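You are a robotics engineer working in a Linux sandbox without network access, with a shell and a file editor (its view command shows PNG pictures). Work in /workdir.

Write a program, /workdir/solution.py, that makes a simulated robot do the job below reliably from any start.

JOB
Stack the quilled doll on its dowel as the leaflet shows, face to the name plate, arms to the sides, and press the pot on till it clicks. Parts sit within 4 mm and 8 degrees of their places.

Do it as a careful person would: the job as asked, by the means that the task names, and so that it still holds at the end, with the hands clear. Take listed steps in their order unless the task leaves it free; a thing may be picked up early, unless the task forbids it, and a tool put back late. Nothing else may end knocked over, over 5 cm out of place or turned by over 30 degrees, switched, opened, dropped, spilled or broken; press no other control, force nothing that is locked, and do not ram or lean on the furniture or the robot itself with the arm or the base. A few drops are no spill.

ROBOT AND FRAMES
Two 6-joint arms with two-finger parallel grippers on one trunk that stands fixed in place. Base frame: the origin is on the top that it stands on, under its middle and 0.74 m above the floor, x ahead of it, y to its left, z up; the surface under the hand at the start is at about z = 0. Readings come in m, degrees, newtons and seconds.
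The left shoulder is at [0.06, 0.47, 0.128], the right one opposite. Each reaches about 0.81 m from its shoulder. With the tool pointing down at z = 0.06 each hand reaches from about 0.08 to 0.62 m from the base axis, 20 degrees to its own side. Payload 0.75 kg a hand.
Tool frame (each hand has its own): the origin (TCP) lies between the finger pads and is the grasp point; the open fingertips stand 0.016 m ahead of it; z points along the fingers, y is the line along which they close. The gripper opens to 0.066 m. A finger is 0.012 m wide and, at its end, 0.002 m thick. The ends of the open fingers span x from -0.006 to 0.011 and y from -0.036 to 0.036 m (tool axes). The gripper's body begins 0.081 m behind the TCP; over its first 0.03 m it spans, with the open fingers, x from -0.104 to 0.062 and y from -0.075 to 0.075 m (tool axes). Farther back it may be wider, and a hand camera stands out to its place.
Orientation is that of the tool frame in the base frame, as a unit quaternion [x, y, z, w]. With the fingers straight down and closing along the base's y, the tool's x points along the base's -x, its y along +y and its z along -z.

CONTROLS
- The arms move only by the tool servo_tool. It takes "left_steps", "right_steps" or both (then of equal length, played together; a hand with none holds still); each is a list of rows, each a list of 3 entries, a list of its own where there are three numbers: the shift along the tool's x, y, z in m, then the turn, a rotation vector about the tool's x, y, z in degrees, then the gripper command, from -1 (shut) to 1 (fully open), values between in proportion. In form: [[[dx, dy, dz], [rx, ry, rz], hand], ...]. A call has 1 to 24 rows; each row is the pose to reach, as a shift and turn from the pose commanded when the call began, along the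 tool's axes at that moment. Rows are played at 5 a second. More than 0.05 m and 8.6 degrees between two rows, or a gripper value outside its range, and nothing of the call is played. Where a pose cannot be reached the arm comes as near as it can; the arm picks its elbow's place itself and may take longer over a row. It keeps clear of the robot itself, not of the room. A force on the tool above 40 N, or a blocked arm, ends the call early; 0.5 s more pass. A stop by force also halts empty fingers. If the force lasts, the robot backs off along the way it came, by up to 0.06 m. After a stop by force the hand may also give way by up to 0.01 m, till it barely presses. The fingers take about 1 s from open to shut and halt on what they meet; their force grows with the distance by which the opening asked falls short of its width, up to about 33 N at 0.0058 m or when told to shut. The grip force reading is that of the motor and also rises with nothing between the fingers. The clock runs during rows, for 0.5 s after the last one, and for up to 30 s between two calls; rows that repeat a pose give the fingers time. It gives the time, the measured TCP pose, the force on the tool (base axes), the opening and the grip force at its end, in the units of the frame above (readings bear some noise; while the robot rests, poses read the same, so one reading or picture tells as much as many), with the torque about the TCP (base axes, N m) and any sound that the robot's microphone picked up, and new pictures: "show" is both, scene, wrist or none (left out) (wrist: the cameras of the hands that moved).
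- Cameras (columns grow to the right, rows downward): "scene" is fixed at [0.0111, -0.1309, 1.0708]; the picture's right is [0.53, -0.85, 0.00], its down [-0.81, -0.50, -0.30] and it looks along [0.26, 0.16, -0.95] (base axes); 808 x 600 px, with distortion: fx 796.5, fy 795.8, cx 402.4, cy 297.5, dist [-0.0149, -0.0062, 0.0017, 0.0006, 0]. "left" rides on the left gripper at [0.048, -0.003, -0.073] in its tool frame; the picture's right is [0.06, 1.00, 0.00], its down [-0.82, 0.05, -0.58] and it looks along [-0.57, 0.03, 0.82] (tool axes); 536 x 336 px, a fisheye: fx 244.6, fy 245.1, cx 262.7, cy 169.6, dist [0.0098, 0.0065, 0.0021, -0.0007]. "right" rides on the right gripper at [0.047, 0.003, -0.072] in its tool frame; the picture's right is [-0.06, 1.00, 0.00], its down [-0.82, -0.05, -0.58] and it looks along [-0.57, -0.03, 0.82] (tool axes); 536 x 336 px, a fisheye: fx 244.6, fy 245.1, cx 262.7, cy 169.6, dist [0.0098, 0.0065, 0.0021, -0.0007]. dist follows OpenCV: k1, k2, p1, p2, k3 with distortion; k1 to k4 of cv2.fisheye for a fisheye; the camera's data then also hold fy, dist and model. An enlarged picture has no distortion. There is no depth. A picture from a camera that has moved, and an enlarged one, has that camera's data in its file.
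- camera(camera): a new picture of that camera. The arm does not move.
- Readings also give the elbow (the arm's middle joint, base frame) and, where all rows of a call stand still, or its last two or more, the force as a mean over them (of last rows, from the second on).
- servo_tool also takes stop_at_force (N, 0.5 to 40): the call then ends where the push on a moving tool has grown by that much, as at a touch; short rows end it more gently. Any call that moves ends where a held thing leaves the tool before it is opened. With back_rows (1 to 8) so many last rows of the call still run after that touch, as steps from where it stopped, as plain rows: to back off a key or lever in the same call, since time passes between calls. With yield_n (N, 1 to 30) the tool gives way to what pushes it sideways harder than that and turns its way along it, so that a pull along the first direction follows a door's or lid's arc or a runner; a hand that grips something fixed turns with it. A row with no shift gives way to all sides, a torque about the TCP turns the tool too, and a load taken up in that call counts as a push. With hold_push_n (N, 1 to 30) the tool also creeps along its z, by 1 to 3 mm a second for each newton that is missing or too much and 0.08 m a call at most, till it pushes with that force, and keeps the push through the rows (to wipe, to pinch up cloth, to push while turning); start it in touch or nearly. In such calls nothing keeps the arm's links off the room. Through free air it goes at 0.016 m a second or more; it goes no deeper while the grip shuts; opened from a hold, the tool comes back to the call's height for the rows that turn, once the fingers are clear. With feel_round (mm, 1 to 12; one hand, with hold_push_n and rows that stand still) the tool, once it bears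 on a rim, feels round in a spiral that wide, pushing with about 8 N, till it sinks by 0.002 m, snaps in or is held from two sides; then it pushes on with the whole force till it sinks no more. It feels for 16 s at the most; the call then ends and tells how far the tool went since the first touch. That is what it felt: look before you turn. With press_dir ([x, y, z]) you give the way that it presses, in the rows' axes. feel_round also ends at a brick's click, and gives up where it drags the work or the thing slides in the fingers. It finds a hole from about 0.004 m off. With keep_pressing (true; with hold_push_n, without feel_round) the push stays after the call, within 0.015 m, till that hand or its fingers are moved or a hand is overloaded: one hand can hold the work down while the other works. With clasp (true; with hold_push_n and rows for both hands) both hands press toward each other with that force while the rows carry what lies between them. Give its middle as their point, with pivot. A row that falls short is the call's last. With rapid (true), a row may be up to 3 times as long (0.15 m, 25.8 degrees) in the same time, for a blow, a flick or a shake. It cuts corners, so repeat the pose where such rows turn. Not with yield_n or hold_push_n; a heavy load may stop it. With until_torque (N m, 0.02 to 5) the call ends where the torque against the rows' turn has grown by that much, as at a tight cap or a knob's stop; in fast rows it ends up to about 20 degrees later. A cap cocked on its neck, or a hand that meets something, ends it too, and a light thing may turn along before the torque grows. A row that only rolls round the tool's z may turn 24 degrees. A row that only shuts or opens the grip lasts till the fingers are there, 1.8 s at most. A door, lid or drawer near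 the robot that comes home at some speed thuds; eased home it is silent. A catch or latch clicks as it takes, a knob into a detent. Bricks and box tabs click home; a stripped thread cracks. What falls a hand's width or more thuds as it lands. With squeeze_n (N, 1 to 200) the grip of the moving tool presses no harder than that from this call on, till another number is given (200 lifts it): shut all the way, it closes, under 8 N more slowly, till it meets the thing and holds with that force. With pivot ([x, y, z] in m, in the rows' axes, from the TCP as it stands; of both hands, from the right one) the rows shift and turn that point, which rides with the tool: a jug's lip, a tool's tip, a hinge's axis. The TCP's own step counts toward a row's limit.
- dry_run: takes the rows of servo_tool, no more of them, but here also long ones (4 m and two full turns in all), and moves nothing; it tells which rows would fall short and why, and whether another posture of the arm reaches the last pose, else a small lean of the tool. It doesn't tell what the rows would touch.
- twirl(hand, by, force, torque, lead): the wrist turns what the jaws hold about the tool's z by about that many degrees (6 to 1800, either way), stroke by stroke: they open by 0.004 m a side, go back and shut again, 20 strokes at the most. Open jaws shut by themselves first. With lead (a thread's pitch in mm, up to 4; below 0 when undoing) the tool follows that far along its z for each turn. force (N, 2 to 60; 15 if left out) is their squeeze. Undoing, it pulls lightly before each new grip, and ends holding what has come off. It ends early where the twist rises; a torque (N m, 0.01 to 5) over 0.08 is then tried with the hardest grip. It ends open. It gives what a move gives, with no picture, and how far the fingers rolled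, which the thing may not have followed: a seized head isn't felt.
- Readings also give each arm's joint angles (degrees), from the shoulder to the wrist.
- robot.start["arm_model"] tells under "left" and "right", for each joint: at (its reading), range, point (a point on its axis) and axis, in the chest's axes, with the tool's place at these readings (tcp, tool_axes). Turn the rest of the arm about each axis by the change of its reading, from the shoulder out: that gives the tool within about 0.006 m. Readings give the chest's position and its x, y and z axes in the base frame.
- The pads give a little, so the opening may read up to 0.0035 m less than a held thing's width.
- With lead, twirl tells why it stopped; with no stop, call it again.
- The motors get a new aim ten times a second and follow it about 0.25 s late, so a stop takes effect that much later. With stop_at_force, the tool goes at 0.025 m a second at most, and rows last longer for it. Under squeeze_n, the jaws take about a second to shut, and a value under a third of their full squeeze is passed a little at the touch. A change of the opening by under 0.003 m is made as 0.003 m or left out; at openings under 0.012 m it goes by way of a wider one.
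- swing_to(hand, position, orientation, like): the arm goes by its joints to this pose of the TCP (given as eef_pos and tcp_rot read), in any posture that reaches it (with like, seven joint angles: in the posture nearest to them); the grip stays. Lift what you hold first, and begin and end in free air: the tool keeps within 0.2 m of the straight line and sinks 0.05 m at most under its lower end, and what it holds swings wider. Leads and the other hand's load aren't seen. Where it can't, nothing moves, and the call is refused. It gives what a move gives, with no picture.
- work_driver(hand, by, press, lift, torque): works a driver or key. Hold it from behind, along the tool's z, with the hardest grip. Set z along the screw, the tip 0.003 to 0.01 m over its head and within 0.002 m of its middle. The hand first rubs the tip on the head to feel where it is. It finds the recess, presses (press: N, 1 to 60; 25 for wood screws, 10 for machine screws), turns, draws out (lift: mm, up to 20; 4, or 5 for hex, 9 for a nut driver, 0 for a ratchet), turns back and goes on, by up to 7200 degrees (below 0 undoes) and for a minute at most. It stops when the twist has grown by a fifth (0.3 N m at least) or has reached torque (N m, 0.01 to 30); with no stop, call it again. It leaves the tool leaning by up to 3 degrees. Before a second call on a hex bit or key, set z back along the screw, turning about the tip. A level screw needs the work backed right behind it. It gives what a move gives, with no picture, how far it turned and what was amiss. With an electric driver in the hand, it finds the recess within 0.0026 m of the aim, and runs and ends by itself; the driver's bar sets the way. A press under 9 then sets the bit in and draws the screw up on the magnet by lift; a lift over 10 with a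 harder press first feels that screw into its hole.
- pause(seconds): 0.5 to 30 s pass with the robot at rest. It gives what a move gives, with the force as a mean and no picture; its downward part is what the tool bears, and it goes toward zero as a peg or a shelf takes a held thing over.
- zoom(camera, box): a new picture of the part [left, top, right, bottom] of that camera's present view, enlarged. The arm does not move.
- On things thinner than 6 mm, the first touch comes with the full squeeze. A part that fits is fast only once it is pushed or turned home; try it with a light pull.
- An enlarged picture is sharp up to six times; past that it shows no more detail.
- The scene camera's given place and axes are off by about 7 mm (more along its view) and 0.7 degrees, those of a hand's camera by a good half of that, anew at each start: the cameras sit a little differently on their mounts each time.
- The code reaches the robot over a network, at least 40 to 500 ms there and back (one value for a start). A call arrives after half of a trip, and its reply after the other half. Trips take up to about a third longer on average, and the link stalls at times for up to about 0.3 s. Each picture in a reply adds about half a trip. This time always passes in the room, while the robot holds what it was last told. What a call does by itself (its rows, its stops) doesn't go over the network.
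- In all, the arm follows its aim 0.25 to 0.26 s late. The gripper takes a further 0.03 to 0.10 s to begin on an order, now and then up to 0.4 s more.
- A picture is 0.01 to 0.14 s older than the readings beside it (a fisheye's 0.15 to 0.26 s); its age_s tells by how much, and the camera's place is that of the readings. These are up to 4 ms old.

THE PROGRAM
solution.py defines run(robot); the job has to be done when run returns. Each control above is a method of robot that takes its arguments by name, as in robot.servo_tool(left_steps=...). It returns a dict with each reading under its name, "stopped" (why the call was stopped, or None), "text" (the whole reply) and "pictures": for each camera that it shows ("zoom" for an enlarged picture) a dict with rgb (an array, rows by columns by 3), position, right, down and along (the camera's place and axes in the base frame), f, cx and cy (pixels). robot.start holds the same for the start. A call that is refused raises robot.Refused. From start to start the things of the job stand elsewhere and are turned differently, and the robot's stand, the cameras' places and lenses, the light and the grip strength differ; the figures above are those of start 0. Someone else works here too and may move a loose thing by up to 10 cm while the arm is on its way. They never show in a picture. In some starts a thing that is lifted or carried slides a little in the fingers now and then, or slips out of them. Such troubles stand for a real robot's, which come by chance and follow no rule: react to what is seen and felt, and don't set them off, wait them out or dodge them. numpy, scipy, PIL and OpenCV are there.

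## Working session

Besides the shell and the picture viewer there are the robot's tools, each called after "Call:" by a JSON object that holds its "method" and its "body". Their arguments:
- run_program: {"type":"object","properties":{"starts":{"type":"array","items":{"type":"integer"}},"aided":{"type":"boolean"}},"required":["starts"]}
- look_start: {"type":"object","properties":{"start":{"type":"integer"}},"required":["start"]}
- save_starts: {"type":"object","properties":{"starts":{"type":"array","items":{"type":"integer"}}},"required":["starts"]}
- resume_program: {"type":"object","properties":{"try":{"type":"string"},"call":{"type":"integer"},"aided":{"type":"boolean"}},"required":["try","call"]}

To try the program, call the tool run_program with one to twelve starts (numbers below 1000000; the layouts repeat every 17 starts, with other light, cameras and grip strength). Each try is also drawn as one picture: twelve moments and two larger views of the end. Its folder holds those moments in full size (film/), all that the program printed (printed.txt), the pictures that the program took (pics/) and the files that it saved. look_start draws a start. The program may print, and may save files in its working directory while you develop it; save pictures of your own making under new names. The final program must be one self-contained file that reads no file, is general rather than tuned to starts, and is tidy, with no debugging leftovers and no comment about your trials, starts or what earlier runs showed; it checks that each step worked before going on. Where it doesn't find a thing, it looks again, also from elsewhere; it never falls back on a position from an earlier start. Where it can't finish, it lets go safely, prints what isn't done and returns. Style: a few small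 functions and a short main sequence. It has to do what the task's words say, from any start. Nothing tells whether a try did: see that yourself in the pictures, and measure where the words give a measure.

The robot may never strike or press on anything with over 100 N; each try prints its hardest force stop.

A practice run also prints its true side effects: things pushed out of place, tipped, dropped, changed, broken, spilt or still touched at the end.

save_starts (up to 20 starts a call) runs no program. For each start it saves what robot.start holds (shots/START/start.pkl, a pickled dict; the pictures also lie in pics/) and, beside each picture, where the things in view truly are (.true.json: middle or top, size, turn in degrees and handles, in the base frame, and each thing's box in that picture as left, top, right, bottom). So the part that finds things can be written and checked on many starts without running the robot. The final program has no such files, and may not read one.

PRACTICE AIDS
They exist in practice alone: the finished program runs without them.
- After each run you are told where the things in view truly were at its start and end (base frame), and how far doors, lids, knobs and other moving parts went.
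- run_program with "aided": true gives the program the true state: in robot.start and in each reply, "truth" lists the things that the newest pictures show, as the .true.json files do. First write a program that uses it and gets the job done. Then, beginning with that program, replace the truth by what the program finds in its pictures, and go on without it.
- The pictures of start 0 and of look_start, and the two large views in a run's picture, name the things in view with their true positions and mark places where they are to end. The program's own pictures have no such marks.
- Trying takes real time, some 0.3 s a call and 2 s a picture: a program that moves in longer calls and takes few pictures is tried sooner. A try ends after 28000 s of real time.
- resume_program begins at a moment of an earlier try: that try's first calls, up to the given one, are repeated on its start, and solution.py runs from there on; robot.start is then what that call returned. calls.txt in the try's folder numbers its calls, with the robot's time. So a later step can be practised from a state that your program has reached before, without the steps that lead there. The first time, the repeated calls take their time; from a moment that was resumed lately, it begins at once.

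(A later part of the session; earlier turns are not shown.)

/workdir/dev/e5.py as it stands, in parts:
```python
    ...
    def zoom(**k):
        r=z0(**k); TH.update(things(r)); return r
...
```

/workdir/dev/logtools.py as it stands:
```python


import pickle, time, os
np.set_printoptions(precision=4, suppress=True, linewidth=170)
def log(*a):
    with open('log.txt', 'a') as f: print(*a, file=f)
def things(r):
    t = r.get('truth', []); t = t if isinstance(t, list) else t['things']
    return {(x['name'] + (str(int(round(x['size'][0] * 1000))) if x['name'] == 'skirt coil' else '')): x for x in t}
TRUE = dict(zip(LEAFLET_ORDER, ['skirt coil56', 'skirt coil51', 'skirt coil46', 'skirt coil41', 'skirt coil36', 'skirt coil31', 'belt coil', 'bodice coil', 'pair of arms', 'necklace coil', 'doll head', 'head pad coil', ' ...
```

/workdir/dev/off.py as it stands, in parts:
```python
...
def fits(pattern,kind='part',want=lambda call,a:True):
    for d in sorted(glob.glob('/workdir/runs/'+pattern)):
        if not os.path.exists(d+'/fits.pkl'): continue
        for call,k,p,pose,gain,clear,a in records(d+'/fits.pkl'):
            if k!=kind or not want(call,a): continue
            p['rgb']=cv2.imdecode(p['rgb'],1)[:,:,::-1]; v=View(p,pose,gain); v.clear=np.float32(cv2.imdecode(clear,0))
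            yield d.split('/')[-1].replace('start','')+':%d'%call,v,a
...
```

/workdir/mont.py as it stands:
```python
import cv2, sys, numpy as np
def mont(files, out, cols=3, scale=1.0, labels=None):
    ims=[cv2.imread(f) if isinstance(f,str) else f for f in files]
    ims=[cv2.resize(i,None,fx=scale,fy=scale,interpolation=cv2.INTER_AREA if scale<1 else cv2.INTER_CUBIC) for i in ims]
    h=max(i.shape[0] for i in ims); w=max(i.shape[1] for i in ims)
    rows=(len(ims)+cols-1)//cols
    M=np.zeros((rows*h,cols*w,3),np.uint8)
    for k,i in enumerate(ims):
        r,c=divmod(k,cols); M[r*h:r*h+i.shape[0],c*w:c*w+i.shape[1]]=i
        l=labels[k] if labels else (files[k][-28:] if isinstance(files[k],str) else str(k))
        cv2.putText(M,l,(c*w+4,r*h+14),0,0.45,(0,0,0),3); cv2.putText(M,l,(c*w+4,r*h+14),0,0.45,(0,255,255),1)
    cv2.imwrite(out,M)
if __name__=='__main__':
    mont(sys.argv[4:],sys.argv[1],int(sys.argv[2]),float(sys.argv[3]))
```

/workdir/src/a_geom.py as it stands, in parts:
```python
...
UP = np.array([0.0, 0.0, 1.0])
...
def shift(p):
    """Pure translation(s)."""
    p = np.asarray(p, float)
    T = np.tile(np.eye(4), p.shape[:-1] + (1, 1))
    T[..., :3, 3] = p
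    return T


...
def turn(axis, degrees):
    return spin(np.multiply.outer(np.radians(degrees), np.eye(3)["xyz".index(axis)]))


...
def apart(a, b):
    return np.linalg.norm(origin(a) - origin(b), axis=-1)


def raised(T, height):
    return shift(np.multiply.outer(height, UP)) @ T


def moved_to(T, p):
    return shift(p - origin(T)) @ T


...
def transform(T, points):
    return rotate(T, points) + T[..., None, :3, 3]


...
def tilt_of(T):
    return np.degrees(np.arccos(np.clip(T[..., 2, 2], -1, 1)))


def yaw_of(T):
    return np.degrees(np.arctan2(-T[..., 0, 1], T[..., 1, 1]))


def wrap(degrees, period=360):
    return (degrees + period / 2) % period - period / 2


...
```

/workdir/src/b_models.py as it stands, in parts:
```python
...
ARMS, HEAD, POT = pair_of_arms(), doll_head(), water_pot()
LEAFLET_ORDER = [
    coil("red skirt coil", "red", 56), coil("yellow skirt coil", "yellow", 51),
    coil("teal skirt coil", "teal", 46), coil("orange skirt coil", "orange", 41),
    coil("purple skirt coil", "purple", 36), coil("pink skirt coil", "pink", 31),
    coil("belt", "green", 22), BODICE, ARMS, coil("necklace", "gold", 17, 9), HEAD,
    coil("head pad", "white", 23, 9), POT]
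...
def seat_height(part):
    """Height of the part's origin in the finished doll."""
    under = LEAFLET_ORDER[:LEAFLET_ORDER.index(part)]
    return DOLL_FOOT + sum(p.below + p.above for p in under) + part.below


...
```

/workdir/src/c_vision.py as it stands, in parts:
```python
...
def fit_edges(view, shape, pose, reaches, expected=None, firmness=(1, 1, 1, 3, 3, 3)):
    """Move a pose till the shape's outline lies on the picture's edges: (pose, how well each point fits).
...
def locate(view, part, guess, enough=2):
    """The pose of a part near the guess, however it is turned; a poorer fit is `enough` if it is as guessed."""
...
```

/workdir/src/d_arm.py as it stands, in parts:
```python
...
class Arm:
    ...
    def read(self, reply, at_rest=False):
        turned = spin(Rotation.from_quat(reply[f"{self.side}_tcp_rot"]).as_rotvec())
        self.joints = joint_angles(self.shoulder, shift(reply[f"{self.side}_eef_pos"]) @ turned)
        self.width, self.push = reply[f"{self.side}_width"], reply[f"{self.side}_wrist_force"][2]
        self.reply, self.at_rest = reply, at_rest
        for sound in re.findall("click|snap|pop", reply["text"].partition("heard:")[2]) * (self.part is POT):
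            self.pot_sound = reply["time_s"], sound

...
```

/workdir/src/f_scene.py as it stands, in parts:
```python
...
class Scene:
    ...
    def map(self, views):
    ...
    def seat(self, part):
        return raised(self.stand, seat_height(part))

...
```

View /workdir/v/a.png

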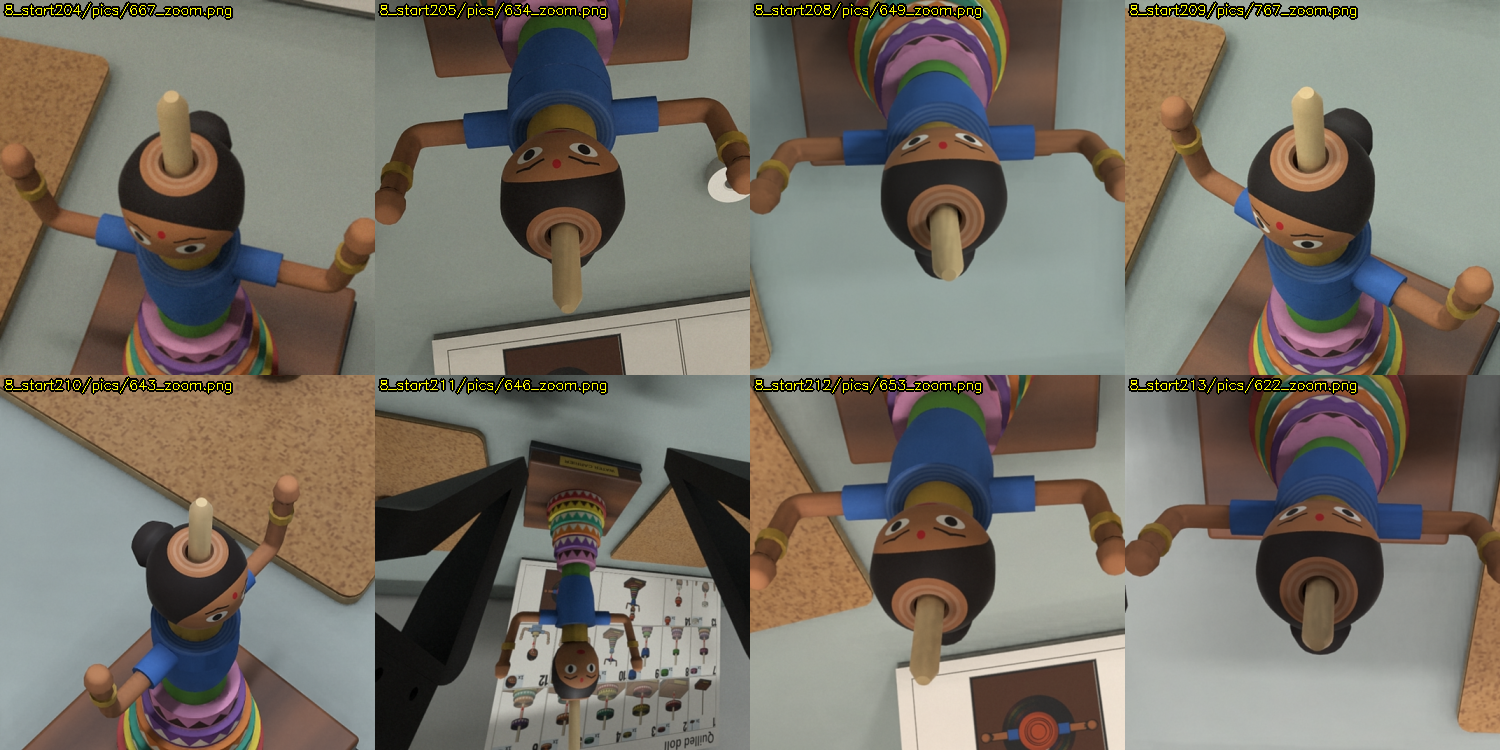

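View /workdir/v/b.png

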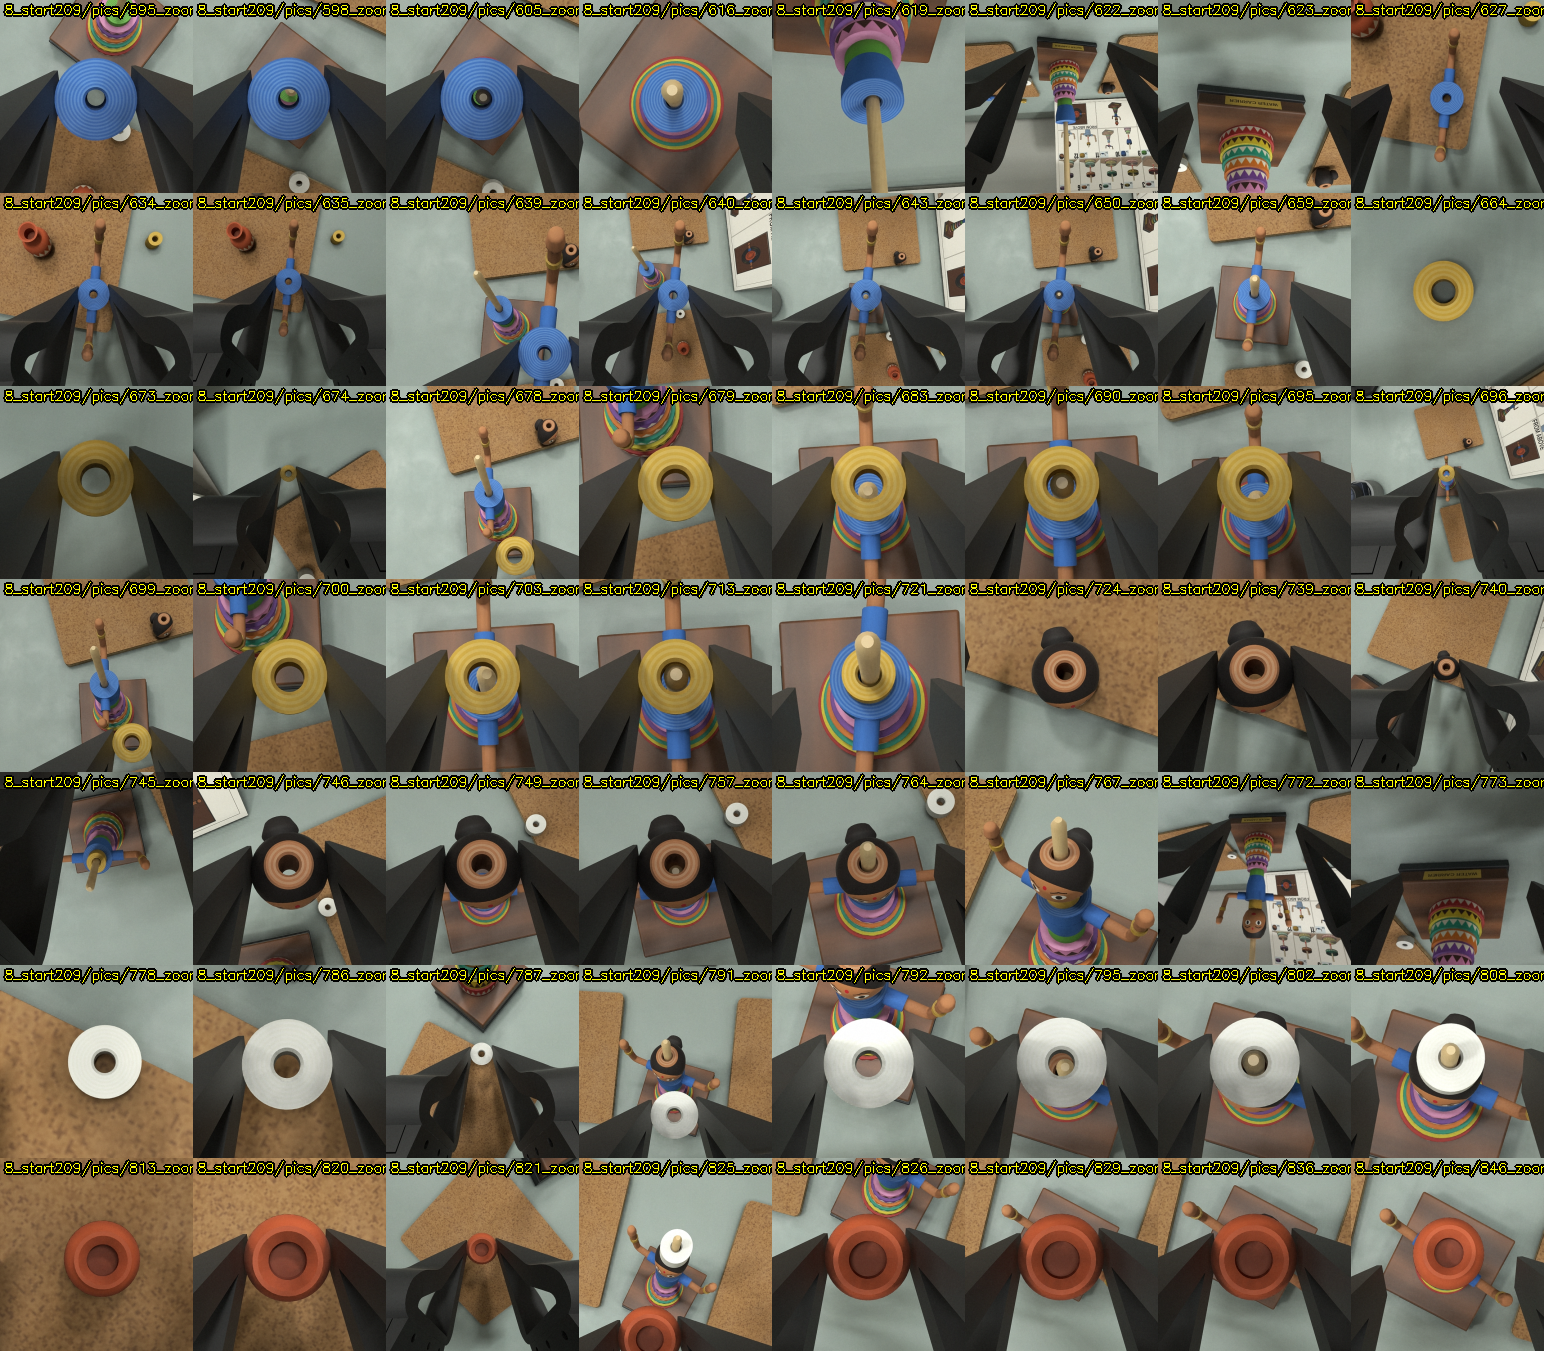

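```bash
cd /workdir && p=runs/038_start209/pics; python mont.py v/a.png 3 0.95 $p/659_zoom.png $p/699_zoom.png $p/703_zoom.png $p/713_zoom.png $p/721_zoom.png $p/764_zoom.png; for n in 659 690 695 703 713 721; do cat $p/${n}_zoom.json; echo; done; sed -n 655,685p runs/038_start209/calls.txt | tr '\n' ';'
```

```text
{"position": [0.2821, -0.0535, 0.2953], "right": [0.9974, -0.0708, 0.01], "down": [-0.0708, -0.9974, 0.006], "along": [0.0096, -0.0066, -0.9999], "f": 580.8, "cx": 244.4, "cy": 364.0, "age_s": 0.204}
{"position": [0.2822, -0.0412, 0.2744], "right": [0.9756, -0.2191, 0.0036], "down": [-0.2191, -0.9756, -0.0143], "along": [0.0067, 0.0132, -0.9999], "f": 1103.7, "cx": 232.5, "cy": 400.8, "age_s": 0.213}
{"position": [0.2828, -0.0425, 0.3168], "right": [0.9751, -0.2217, 0.0027], "down": [-0.2216, -0.9749, -0.0209], "along": [0.0073, 0.0198, -0.9998], "f": 1103.7, "cx": 232.5, "cy": 400.8, "age_s": 0.2}
{"position": [0.2814, -0.0401, 0.2923], "right": [0.9751, -0.2214, 0.0072], "down": [-0.2215, -0.975, 0.0169], "along": [0.0033, -0.0181, -0.9998], "f": 1103.7, "cx": 232.5, "cy": 400.8, "age_s": 0.208}
{"position": [0.2814, -0.0402, 0.2711], "right": [0.9747, -0.2234, 0.012], "down": [-0.2234, -0.9747, -0.0063], "along": [0.0132, 0.0034, -0.9999], "f": 1103.7, "cx": 232.5, "cy": 400.8, "age_s": 0.186}
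{"position": [0.2803, -0.0535, 0.2934], "right": [0.9764, -0.2158, -0.0052], "down": [-0.2152, -0.9752, 0.0516], "along": [-0.0162, -0.0492, -0.9986], "f": 1391.6, "cx": 211.3, "cy": 555.0, "age_s": 0.204}
655 1135.3 s servo_tool;656 1136.6 s pause;657 1136.9 s zoom;658 1138.7 s servo_tool;659 1140.1 s servo_tool;660 1141.5 s servo_tool;661 1142.9 s servo_tool;662 1144.4 s servo_tool;663 1145.8 s servo_tool;664 1147.0 s pause;665 1147.3 s zoom;666 1154.4 s servo_tool;667 1155.7 s pause;668 1156.0 s zoom;669 1159.2 s servo_tool;670 1160.4 s servo_tool;671 1161.4 s servo_tool;672 1162.8 s servo_tool;673 1163.8 s servo_tool;674 1164.9 s servo_tool;675 1165.9 s servo_tool;676 1166.9 s servo_tool;677 1167.9 s servo_tool;678 1168.9 s servo_tool;679 1169.9 s servo_tool;680 1171.9 s servo_tool;681 1173.3 s servo_tool;682 1174.6 s pause;683 1174.9 s zoom;684 1175.8 s zoom;685 1183.2 s servo_tool;
```

View /workdir/v/a.png

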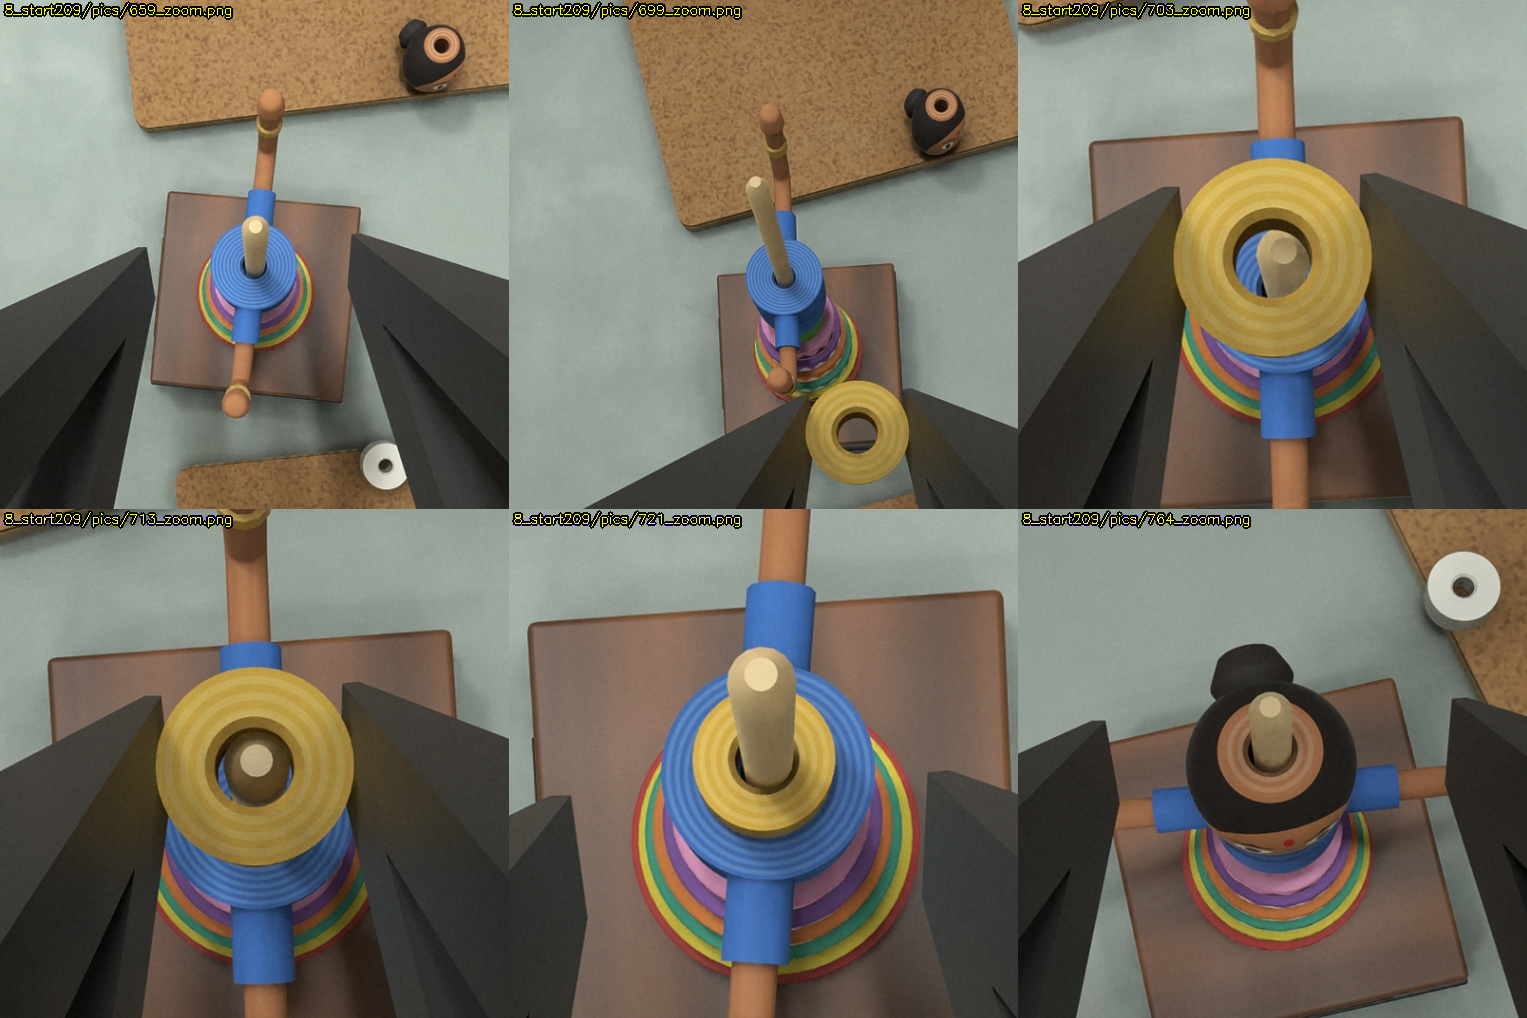

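```bash
cd /workdir && python - <<'E'
import glob
z=sorted(int(f.split('/')[-1].split('_')[0]) for f in glob.glob('runs/038_start209/pics/*zoom.png'))
L=open('runs/038_start209/calls.txt').read().split('\n'); zc=[i for i,l in enumerate(L) if l.endswith('zoom')]
print(len(z),len(zc)); i=zc[z.index(713)]; print(L[i-1:i+10])
E
cat > solution.py <<'E'
def run(robot):
    r = robot.pause(seconds=0.5)
    print(r["right_eef_pos"], r["right_tcp_rot"], r["right_wrist_force"], r["right_width"])
    robot.camera(camera="right")
    robot.zoom(camera="right", box=[150, 150, 390, 300])
    r = robot.camera(camera="scene")
    for t in r["truth"]:
        print({k: v for k, v in t.items() if k in ("name", "middle", "turn", "turned", "turn_deg", "size")})
    import numpy as np
    p = r["pictures"]["scene"]
    v = np.array([0.287, -0.04, 0.14]) - p["position"]
    u, w = p["cx"] + p["f"] * (v @ p["right"]) / (v @ p["along"]), p["cy"] + p["f"] * (v @ p["down"]) / (v @ p["along"])
    robot.zoom(camera="scene", box=[int(u - 67), int(w - 50), int(u + 67), int(w + 50)])
E
```

```text
210 210
['656 1136.6 s pause', '657 1136.9 s zoom', '658 1138.7 s servo_tool', '659 1140.1 s servo_tool', '660 1141.5 s servo_tool', '661 1142.9 s servo_tool', '662 1144.4 s servo_tool', '663 1145.8 s servo_tool', '664 1147.0 s pause', '665 1147.3 s zoom', '666 1154.4 s servo_tool']
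```

Call:
{"method": "resume_program", "body": {"try": "038_start209", "call": 659, "aided": true}}

```text
start 209: the program ran to its end; ended at 1143 s after 5 calls; force stops 0; side effects: doll collar is still touched; picture: runs/039_start209/film.png
truly, at the start (base frame, m): doll stand middle [0.287, -0.027, 0.09], turned -102.0 degrees; skirt coil middle [0.423, 0.205, 0.013], turned 59.0 degrees; skirt coil middle [0.169, 0.124, 0.005], turned -161.0 degrees; skirt coil middle [0.421, 0.299, 0.005], turned -12.0 degrees; skirt coil middle [0.285, 0.176, 0.013], turned 76.0 degrees; skirt coil middle [0.39, 0.009, 0.005], turned -143.0 degrees; skirt coil middle [0.319, 0.31, 0.005], turned -79.0 degrees; belt coil middle [0.295, -0.146, 0.013], turned 38.0 degrees; bodice coil middle [0.282, -0.257, 0.018], turned 134.0 degrees; pair of arms middle [0.421, -0.263, 0.026], turned 93.0 degrees; necklace coil middle [0.481, -0.178, 0.005], turned 132.0 degrees; doll head middle [0.385, 0.079, 0.021], turned 33.0 degrees; head pad coil middle [0.343, -0.122, 0.013], turned 146.0 degrees; water pot middle [0.34, -0.21, 0.024], turned -90.0 degrees; board of doll parts middle [0.34, -0.21, 0.004], turned -90.0 degrees; board of skirt coils middle [0.34, 0.16, 0.004], turned -90.0 degrees
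truly, at the end (base frame, m): doll stand middle [0.287, -0.031, 0.09], turned -101.0 degrees; skirt coil middle [0.288, -0.031, 0.03], turned 144.0 degrees; skirt coil middle [0.288, -0.031, 0.04], turned 168.0 degrees; skirt coil middle [0.287, -0.031, 0.05], turned 67.0 degrees; skirt coil middle [0.287, -0.031, 0.06], turned -51.0 degrees; skirt coil middle [0.287, -0.032, 0.07], turned 116.0 degrees; skirt coil middle [0.288, -0.032, 0.08], turned 23.0 degrees; belt coil middle [0.288, -0.032, 0.089], turned 59.0 degrees; bodice coil middle [0.288, -0.032, 0.104], turned -85.0 degrees; pair of arms middle [0.287, -0.032, 0.132], turned 78.0 degrees; necklace coil middle [0.287, -0.032, 0.149], turned -120.0 degrees; doll head middle [0.385, 0.079, 0.021], turned 33.0 degrees; head pad coil middle [0.344, -0.121, 0.013], turned 146.0 degrees; water pot middle [0.341, -0.209, 0.024], turned -90.0 degrees; board of doll parts middle [0.341, -0.209, 0.004], turned -90.0 degrees; board of skirt coils middle [0.34, 0.16, 0.004], turned -90.0 degrees
[0.2833, -0.0385, 0.1572] [0.729, 0.616, 0.24, -0.176] [2.1, 4.9, 5.4] 0.0164
{'name': 'doll stand', 'size': [0.1, 0.1, 0.179]}
{'name': 'skirt coil', 'size': [0.056, 0.056, 0.01]}
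{'name': 'skirt coil', 'size': [0.051, 0.051, 0.01]}
{'name': 'skirt coil', 'size': [0.046, 0.046, 0.01]}
{'name': 'skirt coil', 'size': [0.041, 0.041, 0.01]}
{'name': 'skirt coil', 'size': [0.036, 0.036, 0.01]}
{'name': 'skirt coil', 'size': [0.031, 0.031, 0.01]}
{'name': 'belt coil', 'size': [0.022, 0.022, 0.01]}
{'name': 'bodice coil', 'size': [0.027, 0.027, 0.02]}
{'name': 'pair of arms', 'size': [0.09, 0.027, 0.035]}
{'name': 'necklace coil', 'size': [0.017, 0.017, 0.009]}
{'name': 'doll head', 'size': [0.028, 0.036, 0.026]}
{'name': 'head pad coil', 'size': [0.023, 0.023, 0.009]}
{'name': 'water pot', 'size': [0.031, 0.031, 0.031]}
{'name': 'board of doll parts', 'size': [0.19, 0.21, 0.008]}
{'name': 'board of skirt coils', 'size': [0.19, 0.21, 0.008]}
```

```bash
cd /workdir && cp dev/final_v5.py solution.py; cat dev/debug.py | head -120; grep -n "pair of arms" runs/036_start186/log.txt | tail -12 | cut -c1-220
```

```text
import traceback
DBG = {'t0': time.time(), 'TH': {}, 'calls': 0, 'scene': None, 'ims': [], 'fits': []}
def bgr(rgb): return np.clip(np.nan_to_num(rgb)[:, :, ::-1] * 255, 0, 255).astype(np.uint8).copy()
def fmt(T): return '(%.1f %.1f %.1f) t%.1f y%.1f' % (*(origin(T) * 1000), tilt_of(T), yaw_of(T))
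def tru(name):
    t = DBG['TH'].get(name); return '' if not t else '%s t%s y%.0f' % (np.round(np.array(t['centre']) * 1000).astype(int), t['tilt'], wrap(t['yaw'] - 90))
def overlay(view, shape, T, tag):
    im = bgr(view.rgb * (0.7 + 0.3 * view.clear[..., None]) + 0.12 * (1 - view.clear[..., None]) * [1, 0, 0])
    if T is not None:
        for u in view.project(transform(T, shape.outline(origin(inverse(T) @ view.pose))[0])): cv2.circle(im, tuple(np.int32(np.clip(u, -999, 9999) * 16)), 16, (0, 255, 0), -1, cv2.LINE_AA, 4)
    cv2.imwrite('o_%04d_%s.jpg' % (DBG['calls'], tag.replace(' ', '_')), im)
def keepfit(kind, view, *a):
    p = dict(view.picture); p['rgb'] = cv2.imencode('.jpg', p['rgb'][:, :, ::-1], [1, 96, cv2.IMWRITE_JPEG_SAMPLING_FACTOR, cv2.IMWRITE_JPEG_SAMPLING_FACTOR_444])[1]
    with open('fits.pkl', 'ab') as f: pickle.dump((DBG['calls'], kind, p, view.pose, (view.shades ** 2).mean((0, 1), dtype=float) / view.picture['rgb'].mean((0, 1)), cv2.imencode('.png', np.uint8(view.clear))[1], a), f)
def hook(name, after=None, owner=None):
    f = getattr(owner, name) if owner else globals().get(name)
    if f is None: return
    def g(*a, **k):
        try: r = f(*a, **k)
        except Setback as e:
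            if not getattr(e, 'told', 0): log(DBG['calls'], '!!', name, e, DBG.pop('fit', '')); e.told = 1
            if name == 'sight_stand': overlay(*DBG['stand'][:3], 'FAIL stand'); keepfit('stand', a[1], len(a[0].stacked), a[0].stand, None)
            if name == 'locate': overlay(a[0], None, None, 'FAIL ' + a[1].name); keepfit('part', a[0], LEAFLET_ORDER.index(a[1]), a[2], None, DBG['TH'].get(TRUE[a[1]]), caller())
            raise
        if after: after(r, *a, **k)
        return r
    setattr(owner, name, g) if owner else globals().__setitem__(name, g)
def caller(): return [f.name for f in traceback.extract_stack() if f.name not in ('g', '_loc', 'identify', 'caller')][-1]
def _loc(r, view, part, guess, *a, **k):
    who = caller(); keepfit('part', view, LEAFLET_ORDER.index(part), guess, r, DBG['TH'].get(TRUE[part]), who)
    overlay(view, part, r, who + ' ' + part.name); log(DBG['calls'], ' ', who, fmt(r), 'share %.2f fit %s' % (fit_edges(view, part, r, (2,))[1].mean(), DBG.pop('fit', '')), tru(TRUE[part]))
def _fit(r, scene, view): DBG['stand'] = (view, StandOutline(scene.stacked, origin(inverse(r[0]) @ view.pose)), *r); DBG['fit'] = [round(float(r[1].mean()), 2), fmt(r[0])]
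def _stand(r, scene, arm, *a):
    view, shape, T, share = DBG['stand']; DBG.pop('fit'); overlay(view, shape, T, 'stand'); keepfit('stand', view, len(scene.stacked), T); log(DBG['calls'], '  stand', fmt(scene.stand), 'tilt %.1f share %.2f' % (tilt_of(T), share.mean()), tru('doll stand'))
def _map(r, scene, views):
    DBG['scene'] = scene; cv2.imwrite('o_%04d_plan.jpg' % DBG['calls'], bgr(plan_view(views)))
    log(DBG['calls'], 'map leaflet', fmt(scene.leaflet), 'stand', fmt(scene.stand), {p.colour: [(origin(T)[:2] * 1000).astype(int).tolist() for T in l] for p, l in scene.loose.items()})
def _cal(r, views, *a):
    for arm in views: log('cal', arm.offsets.round(1), (origin(inverse(arm.stated_mount) @ arm.mount) * 1000).round(1), (origin(arm.tool) * 1000).round(1))
def _plan(r, scene, part, pose, *a):
    g = r[1]; log(DBG['calls'], 'PLAN', part.name, 'pick %.2f' % pick_cost(scene, r[0], part, (pose @ g)[None])[0], r[0].side, 'tilt %.0f' % np.degrees(np.arctan2(g[2, 0], -g[2, 2])), 'heading %.0f' % wrap(yaw_of(g) + 180), r[0].joints_for(pose @ g).round())
    with open('scenes.pkl', 'ab') as f: pickle.dump((LEAFLET_ORDER.index(part), pose, scene.stand, scene.leaflet, scene.boards, {LEAFLET_ORDER.index(p): l for p, l in scene.loose.items()}), f)
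def _line(r, arm, pose, *a, **k):
    if VERBOSE: log(DBG['calls'], '     line z%.1f err' % (origin(pose)[2] * 1000), ((origin(arm.pose) - origin(pose)) * 1000).round(1), 'F', arm.reply[arm.side + '_wrist_force'], arm.width)
hook('locate', _loc); hook('fit_stand', _fit); hook('sight_stand', _stand); hook('map', _map, Scene); hook('calibrate', _cal); hook('plan_grip', _plan); hook('line', _line, Arm)
hook('measure_hold', lambda r, arm: log('      hold', (origin(arm.hold) * 1000).round(1), 'axis', np.degrees(np.arcsin(arm.hold[:2, 2])).round(1), 'w', arm.width, arm.reply[arm.side + '_gripper_force']))
hook('ranked_fits', lambda r, *a: DBG.setdefault('fit', []).append(round(float(r[0][0]), 2))); hook('enter_tip', lambda r, sc, arm: sc.is_threaded(arm.part, arm.load) or log('!! MISSED TIP', fmt(inverse(sc.stand) @ arm.load))); hook("is_seated", lambda r, sc, arm, p, **k: log('  SEATED' if r else '!! NOT SEATED', p.name, *[(((origin(T) - origin(sc.seat(p))) * 1000).round(1).tolist(), float(difference(p, sc.seat(p), T).round(1))) for T in sc.loose[p][:1]], 't=%d' % (time.time() - DBG['t0'])))
for _n in ('find_stand', 'free_hands', 'examine', 'take_hold', 'find_part', 'guide_down', 'let_go', 'thread_on', 'find_name_plate', 'travel', 'go_and_face', 'set_down', 'add_part', 'check_seated', 'press_home'): hook(_n)
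VERBOSE = True; MAXCALLS = 1300; RESUME = None
def dump_state(scene):
    st = dict(arms=[{k: v for k, v in vars(a).items() if k not in ('robot', 'reply')} for a in scene.arms], n=len(scene.stacked), loose={LEAFLET_ORDER.index(p): l for p, l in scene.loose.items()}, rest={k: getattr(scene, k) for k in ('leaflet', 'boards', 'stand')}, calls=DBG['calls'])
    for a in st['arms']: a['lens'] = {k: v for k, v in a['lens'].items() if k != 'rgb'}
    pickle.dump(st, open('state_%02d.pkl' % len(scene.stacked), 'wb')); log(DBG['calls'], 'STATE', len(scene.stacked))
_add = add_part
def add_part(scene, part): dump_state(scene); _add(scene, part)
def resumed(robot):
    st = pickle.loads(RESUME); arms = [object.__new__(Arm) for _ in 'lr']
    for a, d in zip(arms, st['arms']): a.pot_sound = 0, ''; vars(a).update(d); a.robot = robot; a.read(robot.start)
    scene = DBG['scene'] = Scene(arms); vars(scene).update(st['rest']); scene.stacked = LEAFLET_ORDER[:st['n']]; scene.loose = {LEAFLET_ORDER[i]: l for i, l in st['loose'].items()}
    DBG['calls'] = st['calls']; build_doll(scene); go_home(scene)
_run = run
def run(robot):
    class Spy:
        def __getattr__(s, name):
            f = getattr(robot, name)
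            if name in ('start', 'Refused'): return f
            def g(**k):
                if DBG['calls'] > MAXCALLS: raise KeyboardInterrupt
                r = f(**k); DBG['calls'] += 1; new = things(r); held = [TRUE[a.part] for a in DBG['scene'].arms if a.part] if DBG['scene'] else []
                for n, x in new.items():
                    o = DBG['TH'].get(n)
                    if o and n not in held and np.linalg.norm(np.subtract(x['centre'], o['centre'])) > 0.0025: log(DBG['calls'], '## MOVED', n, o['centre'], x['centre'], x['tilt'])
                    if o and n not in held and n in ('doll stand', 'pair of arms', 'doll head') and x['centre'][2] > 0.08 and abs(wrap(x['yaw'] - o['yaw'])) > 0.5: log(DBG['calls'], '## TURNED', n, o['yaw'], x['yaw'])
                DBG['TH'].update(new)
                extra = [l for l in r['text'].split('\n') if not l.startswith(('left_', 'right_', 'time_s', 'chest', 'head pan', 'stops so far')) and 'joints allow' not in l and name != 'zoom']
                if extra: log(DBG['calls'], '   TEXT', extra)
                return r
            return g
    DBG['TH'].update(things(robot.start)); t = time.time()
    try: (resumed if RESUME else _run)(Spy())
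    except (Exception, KeyboardInterrupt): log(traceback.format_exc()[-1500:]); print('EXC')
    import resource; log('real time %.0f cpu %.0f mem %d' % (time.time() - t, time.process_time(), resource.getrusage(0).ru_maxrss / 1000))
hook('shows_name_plate', lambda r, sc: log(DBG['calls'], '  plate seen' if r else '!! NO PLATE', fmt(sc.stand)))
11:103 !! locate the pair of arms is not in view [1.21]
314:485 !! plan_grip no hand can get at the pair of arms 
317:492 !! locate the pair of arms is not in view [1.02]
318:!! NOT SEATED pair of arms ([179.3, -201.4, -109.8], 29.0) t=1171
320:496 PLAN pair of arms pick 1.78 right tilt -7 heading -130 [20. 43. 67. 12. 91. -9.]
344:527 ## MOVED pair of arms [0.29, -0.076, 0.136] [0.29, -0.076, 0.131] 0
348:  SEATED pair of arms ([0.3, -0.4, -0.8], 1.1) t=1368
```

```bash
cd /workdir && python - <<'E'
import glob,re,collections
acc=collections.defaultdict(list); n=0
for f in sorted(glob.glob('runs/*/log.txt')):
    t=open(f).read()
    if 'STATE 12' not in t: continue
    n+=1; st=None; cur=collections.defaultdict(float)
    for l in t.split('\n'):
        m=re.search(r'STATE (\d+)',l)
        if m: st=int(m[1])
        m=re.search(r'TURNED (pair of arms|doll head) (\S+) (\S+)',l)
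        if m and st is not None and st>{'pair of arms':8,'doll head':10}[m[1]]: cur[m[1],st]+=(float(m[3])-float(m[2])+180)%360-180
    for k,v in cur.items():
        if v: acc[k].append(int(v))
print(n)
for k in sorted(acc): print(k,acc[k])
E
grep -lc TURNED runs/*/solution.py | wc -l; ls runs/039_start209/pics | tail -8; python mont.py v/a.png 3 0.9 $(ls runs/039_start209/pics/*.png | sort -V | tail -4 | grep -v scene.png)
```

```text
33
('doll head', 11) [1, 1, 2]
('doll head', 12) [1, 1]
('pair of arms', 9) [1, -1]
35
718_right.json
718_right.png
719_zoom.json
719_zoom.png
720_scene.json
720_scene.png
721_zoom.json
721_zoom.png
```

View /workdir/v/a.png

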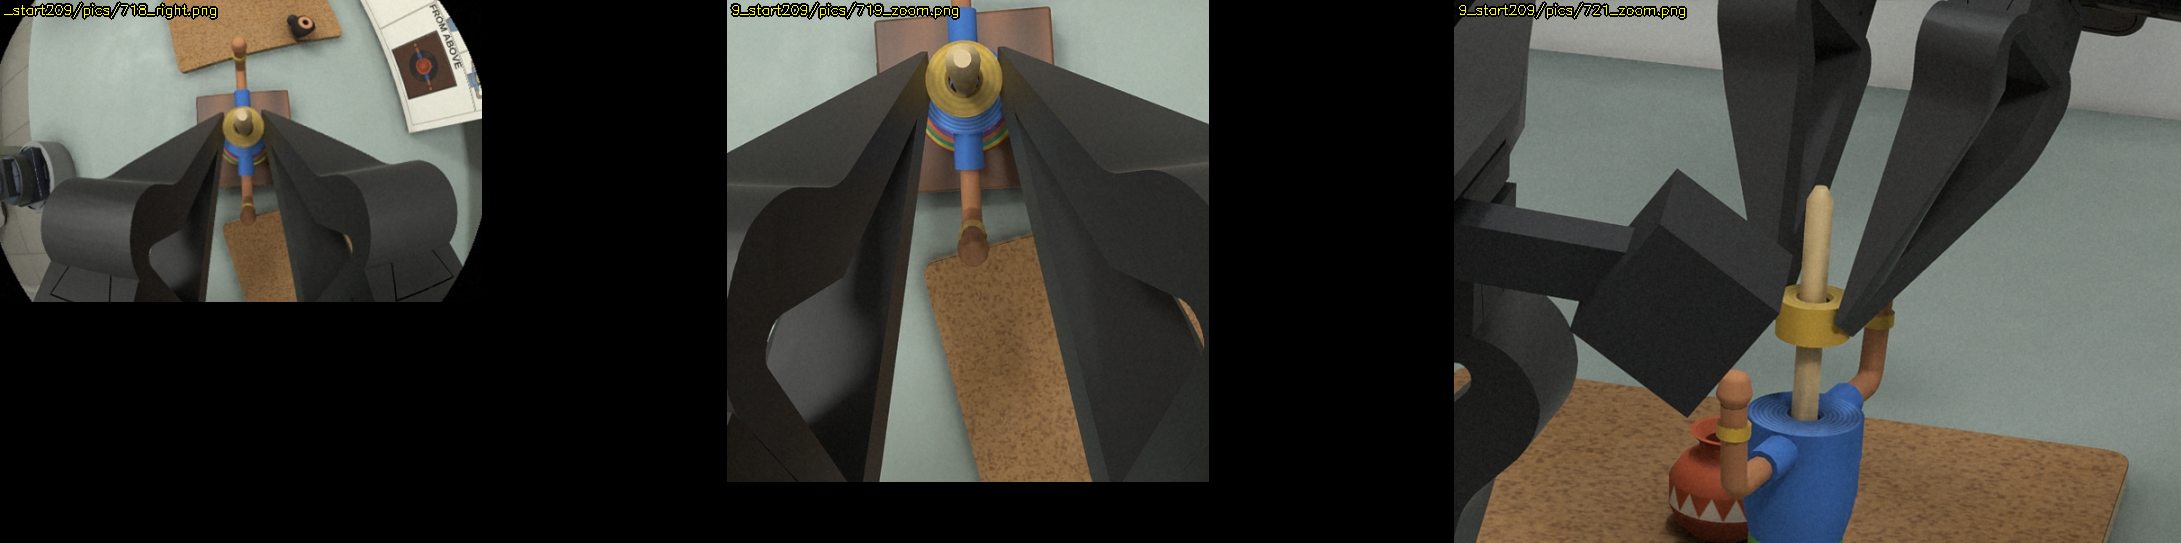

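```bash
cd /workdir && nproc; cat > dev/t73.py <<'E'
exec(open('/workdir/dev/off.py').read())
from multiprocessing import Pool
def work(run):
    out=[]; head=None; last=None
    for name,v,a in fits(run,want=lambda c,a:a[-1]=='is_seated' and a[0] in(10,11) and a[2] is not None):
        if a[0]==10: head=a[3]
        else: last=name,v,a
    if not last or not head: return ''
    name,v,a=last; seat=raised(a[1],seat_height(HEAD)-seat_height(LEAFLET_ORDER[11])); true=wrap(head['yaw']-90)
    for d in(0,9):
        try: T=locate(v,HEAD,seat@turn('z',d),enough=1.1); out.append('y%.1f t%.1f d%.1f'%(wrap(yaw_of(T)-true),tilt_of(T),apart(T,seat)*1000))
        except Setback: out.append('-')
    return name+' '+' | '.join(out)
runs=[d.split('/')[-2] for d in sorted(glob.glob('/workdir/runs/*/state_12.pkl'))][-24:]
with Pool(4) as p: print('\n'.join(p.map(work,runs)))
E
OMP_NUM_THREADS=1 timeout 500 python dev/t73.py
```

```text
2
020_23:675 - | -
020_25:633 - | -
020_27:626 - | -
020_32:639 - | -
020_4:614 - | -
020_5:716 - | -
023_22:814 - | -
023_28:619 - | -
023_31:750 - | -
023_40:612 - | -
023_48:692 - | -
023_65:689 - | -
026_114:628 - | -
030_108:616 - | -
030_114:621 - | -
030_1704:608 - | -
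030_1706:614 - | -
032_136:640 - | -
032_147:651 - | -
032_152:837 - | -
036_148:627 - | -
036_181:614 - | -
036_184:666 - | -
036_186:642 - | -
```

```bash
cd /workdir && cat > dev/t74.py <<'E'
exec(open('/workdir/dev/off.py').read())
from multiprocessing import Pool
def work(run):
    out=[]
    for name,v,a in list(fits(run,'stand',want=lambda c,a:a[0]==10 and len(a)==2))[:1]:
        seat=raised(moved_to(turn('z',yaw_of(a[1])),transform(a[1],0.12*UP)[0]-0.12*UP),seat_height(ARMS))
        for d in(0,9):
            try: T=locate(v,ARMS,seat@turn('z',d),enough=1.1); out.append('y%.1f t%.1f d%.1f'%(wrap(yaw_of(T)-yaw_of(seat)),tilt_of(T),apart(T,seat)*1000))
            except Setback: out.append('-')
    return run+' '+' | '.join(out)
runs=[d.split('/')[-2] for d in sorted(glob.glob('/workdir/runs/*/state_12.pkl'))][-18:]
with Pool(2) as p: print('\n'.join(p.map(work,runs)))
E
OMP_NUM_THREADS=1 timeout 500 python dev/t74.py
```

```text
023_start22 y-0.5 t1.9 d1.2 | -
023_start28 y0.7 t0.3 d1.0 | -
023_start31 y-0.0 t1.6 d1.1 | -
023_start40 y1.3 t0.5 d0.4 | -
023_start48 y-0.3 t2.4 d0.6 | -
023_start65 y0.0 t1.2 d0.8 | -
026_start114 y0.2 t0.8 d0.6 | -
030_start108 y1.6 t0.4 d0.6 | -
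030_start114 y0.3 t0.6 d0.1 | -
030_start1704 y0.0 t0.0 d1.2 | -
030_start1706 y1.3 t0.7 d1.4 | -
032_start136 y-0.5 t0.8 d1.1 | -
032_start147 y-1.1 t0.6 d1.0 | -
032_start152 y1.4 t0.7 d1.2 | -
036_start148 y0.5 t0.8 d0.8 | -
036_start181 y0.3 t0.3 d1.3 | -
036_start184 y1.6 t0.6 d1.2 | -
036_start186 y1.0 t0.9 d0.3 | -
```

```bash
cd /workdir && cat > dev/t74.py <<'E'
exec(open('/workdir/dev/off.py').read())
from multiprocessing import Pool
def work(run):
    out=[]
    for name,v,a in list(fits(run,'stand',want=lambda c,a:a[0]==10 and len(a)==2))[:1]:
        seat=raised(moved_to(turn('z',yaw_of(a[1])),transform(a[1],0.179*UP)[0]-0.179*UP),seat_height(ARMS))
        for d,e in((0,0),(7,0),(-13,.002),(25,-.002)):
            T,f=max((fit_edges(v,ARMS,s,(8,5,3,2),firmness=(1,1,1,60,60,3)) for s in shift([e,e,0])@seat@turn('z',d)@turn('z',range(-40,41,4))),key=lambda e:e[1].mean())
            out.append('y%.1f f%.2f'%(wrap(yaw_of(T)-yaw_of(seat)),f.mean()))
    return run+' '+' | '.join(out)
runs=[d.split('/')[-2] for d in sorted(glob.glob('/workdir/runs/*/state_12.pkl'))][-18:]
with Pool(2) as p: print('\n'.join(p.map(work,runs)))
E
OMP_NUM_THREADS=1 timeout 500 python dev/t74.py
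```

```text
023_start22 y-0.5 f0.63 | y-0.5 f0.62 | y-0.4 f0.52 | y-0.5 f0.59
023_start28 y0.7 f0.62 | y0.7 f0.62 | y0.6 f0.61 | y-2.9 f0.42
023_start31 y0.0 f0.60 | y-0.1 f0.60 | y-0.1 f0.60 | y-0.1 f0.60
023_start40 y1.3 f0.63 | y1.3 f0.63 | y-3.9 f0.37 | y1.4 f0.63
023_start48 y-0.6 f0.60 | y-0.6 f0.60 | y-0.5 f0.60 | y-1.0 f0.58
023_start65 y0.0 f0.58 | y0.0 f0.58 | y0.1 f0.57 | y-0.8 f0.46
026_start114 y-0.2 f0.65 | y0.1 f0.65 | y0.1 f0.60 | y-0.3 f0.62
030_start108 y1.6 f0.60 | y1.6 f0.60 | y4.1 f0.38 | y2.0 f0.56
030_start114 y0.3 f0.65 | y0.2 f0.64 | y0.3 f0.60 | y0.0 f0.61
030_start1704 y0.0 f0.65 | y0.0 f0.65 | y-3.6 f0.39 | y0.1 f0.64
030_start1706 y1.3 f0.64 | y1.3 f0.65 | y-0.0 f0.45 | y1.4 f0.61
032_start136 y0.4 f0.64 | y0.4 f0.65 | y0.3 f0.63 | y-4.5 f0.37
032_start147 y-1.1 f0.61 | y-1.1 f0.61 | y-1.1 f0.60 | y-5.9 f0.40
032_start152 y1.4 f0.61 | y1.4 f0.60 | y0.9 f0.48 | y6.0 f0.41
036_start148 y0.4 f0.65 | y0.4 f0.65 | y0.3 f0.52 | y0.3 f0.62
036_start181 y0.3 f0.61 | y0.3 f0.60 | y0.3 f0.60 | y-4.8 f0.39
036_start184 y1.6 f0.58 | y1.6 f0.58 | y1.6 f0.57 | y2.0 f0.53
036_start186 y1.0 f0.62 | y0.9 f0.62 | y1.0 f0.62 | y5.5 f0.41
```

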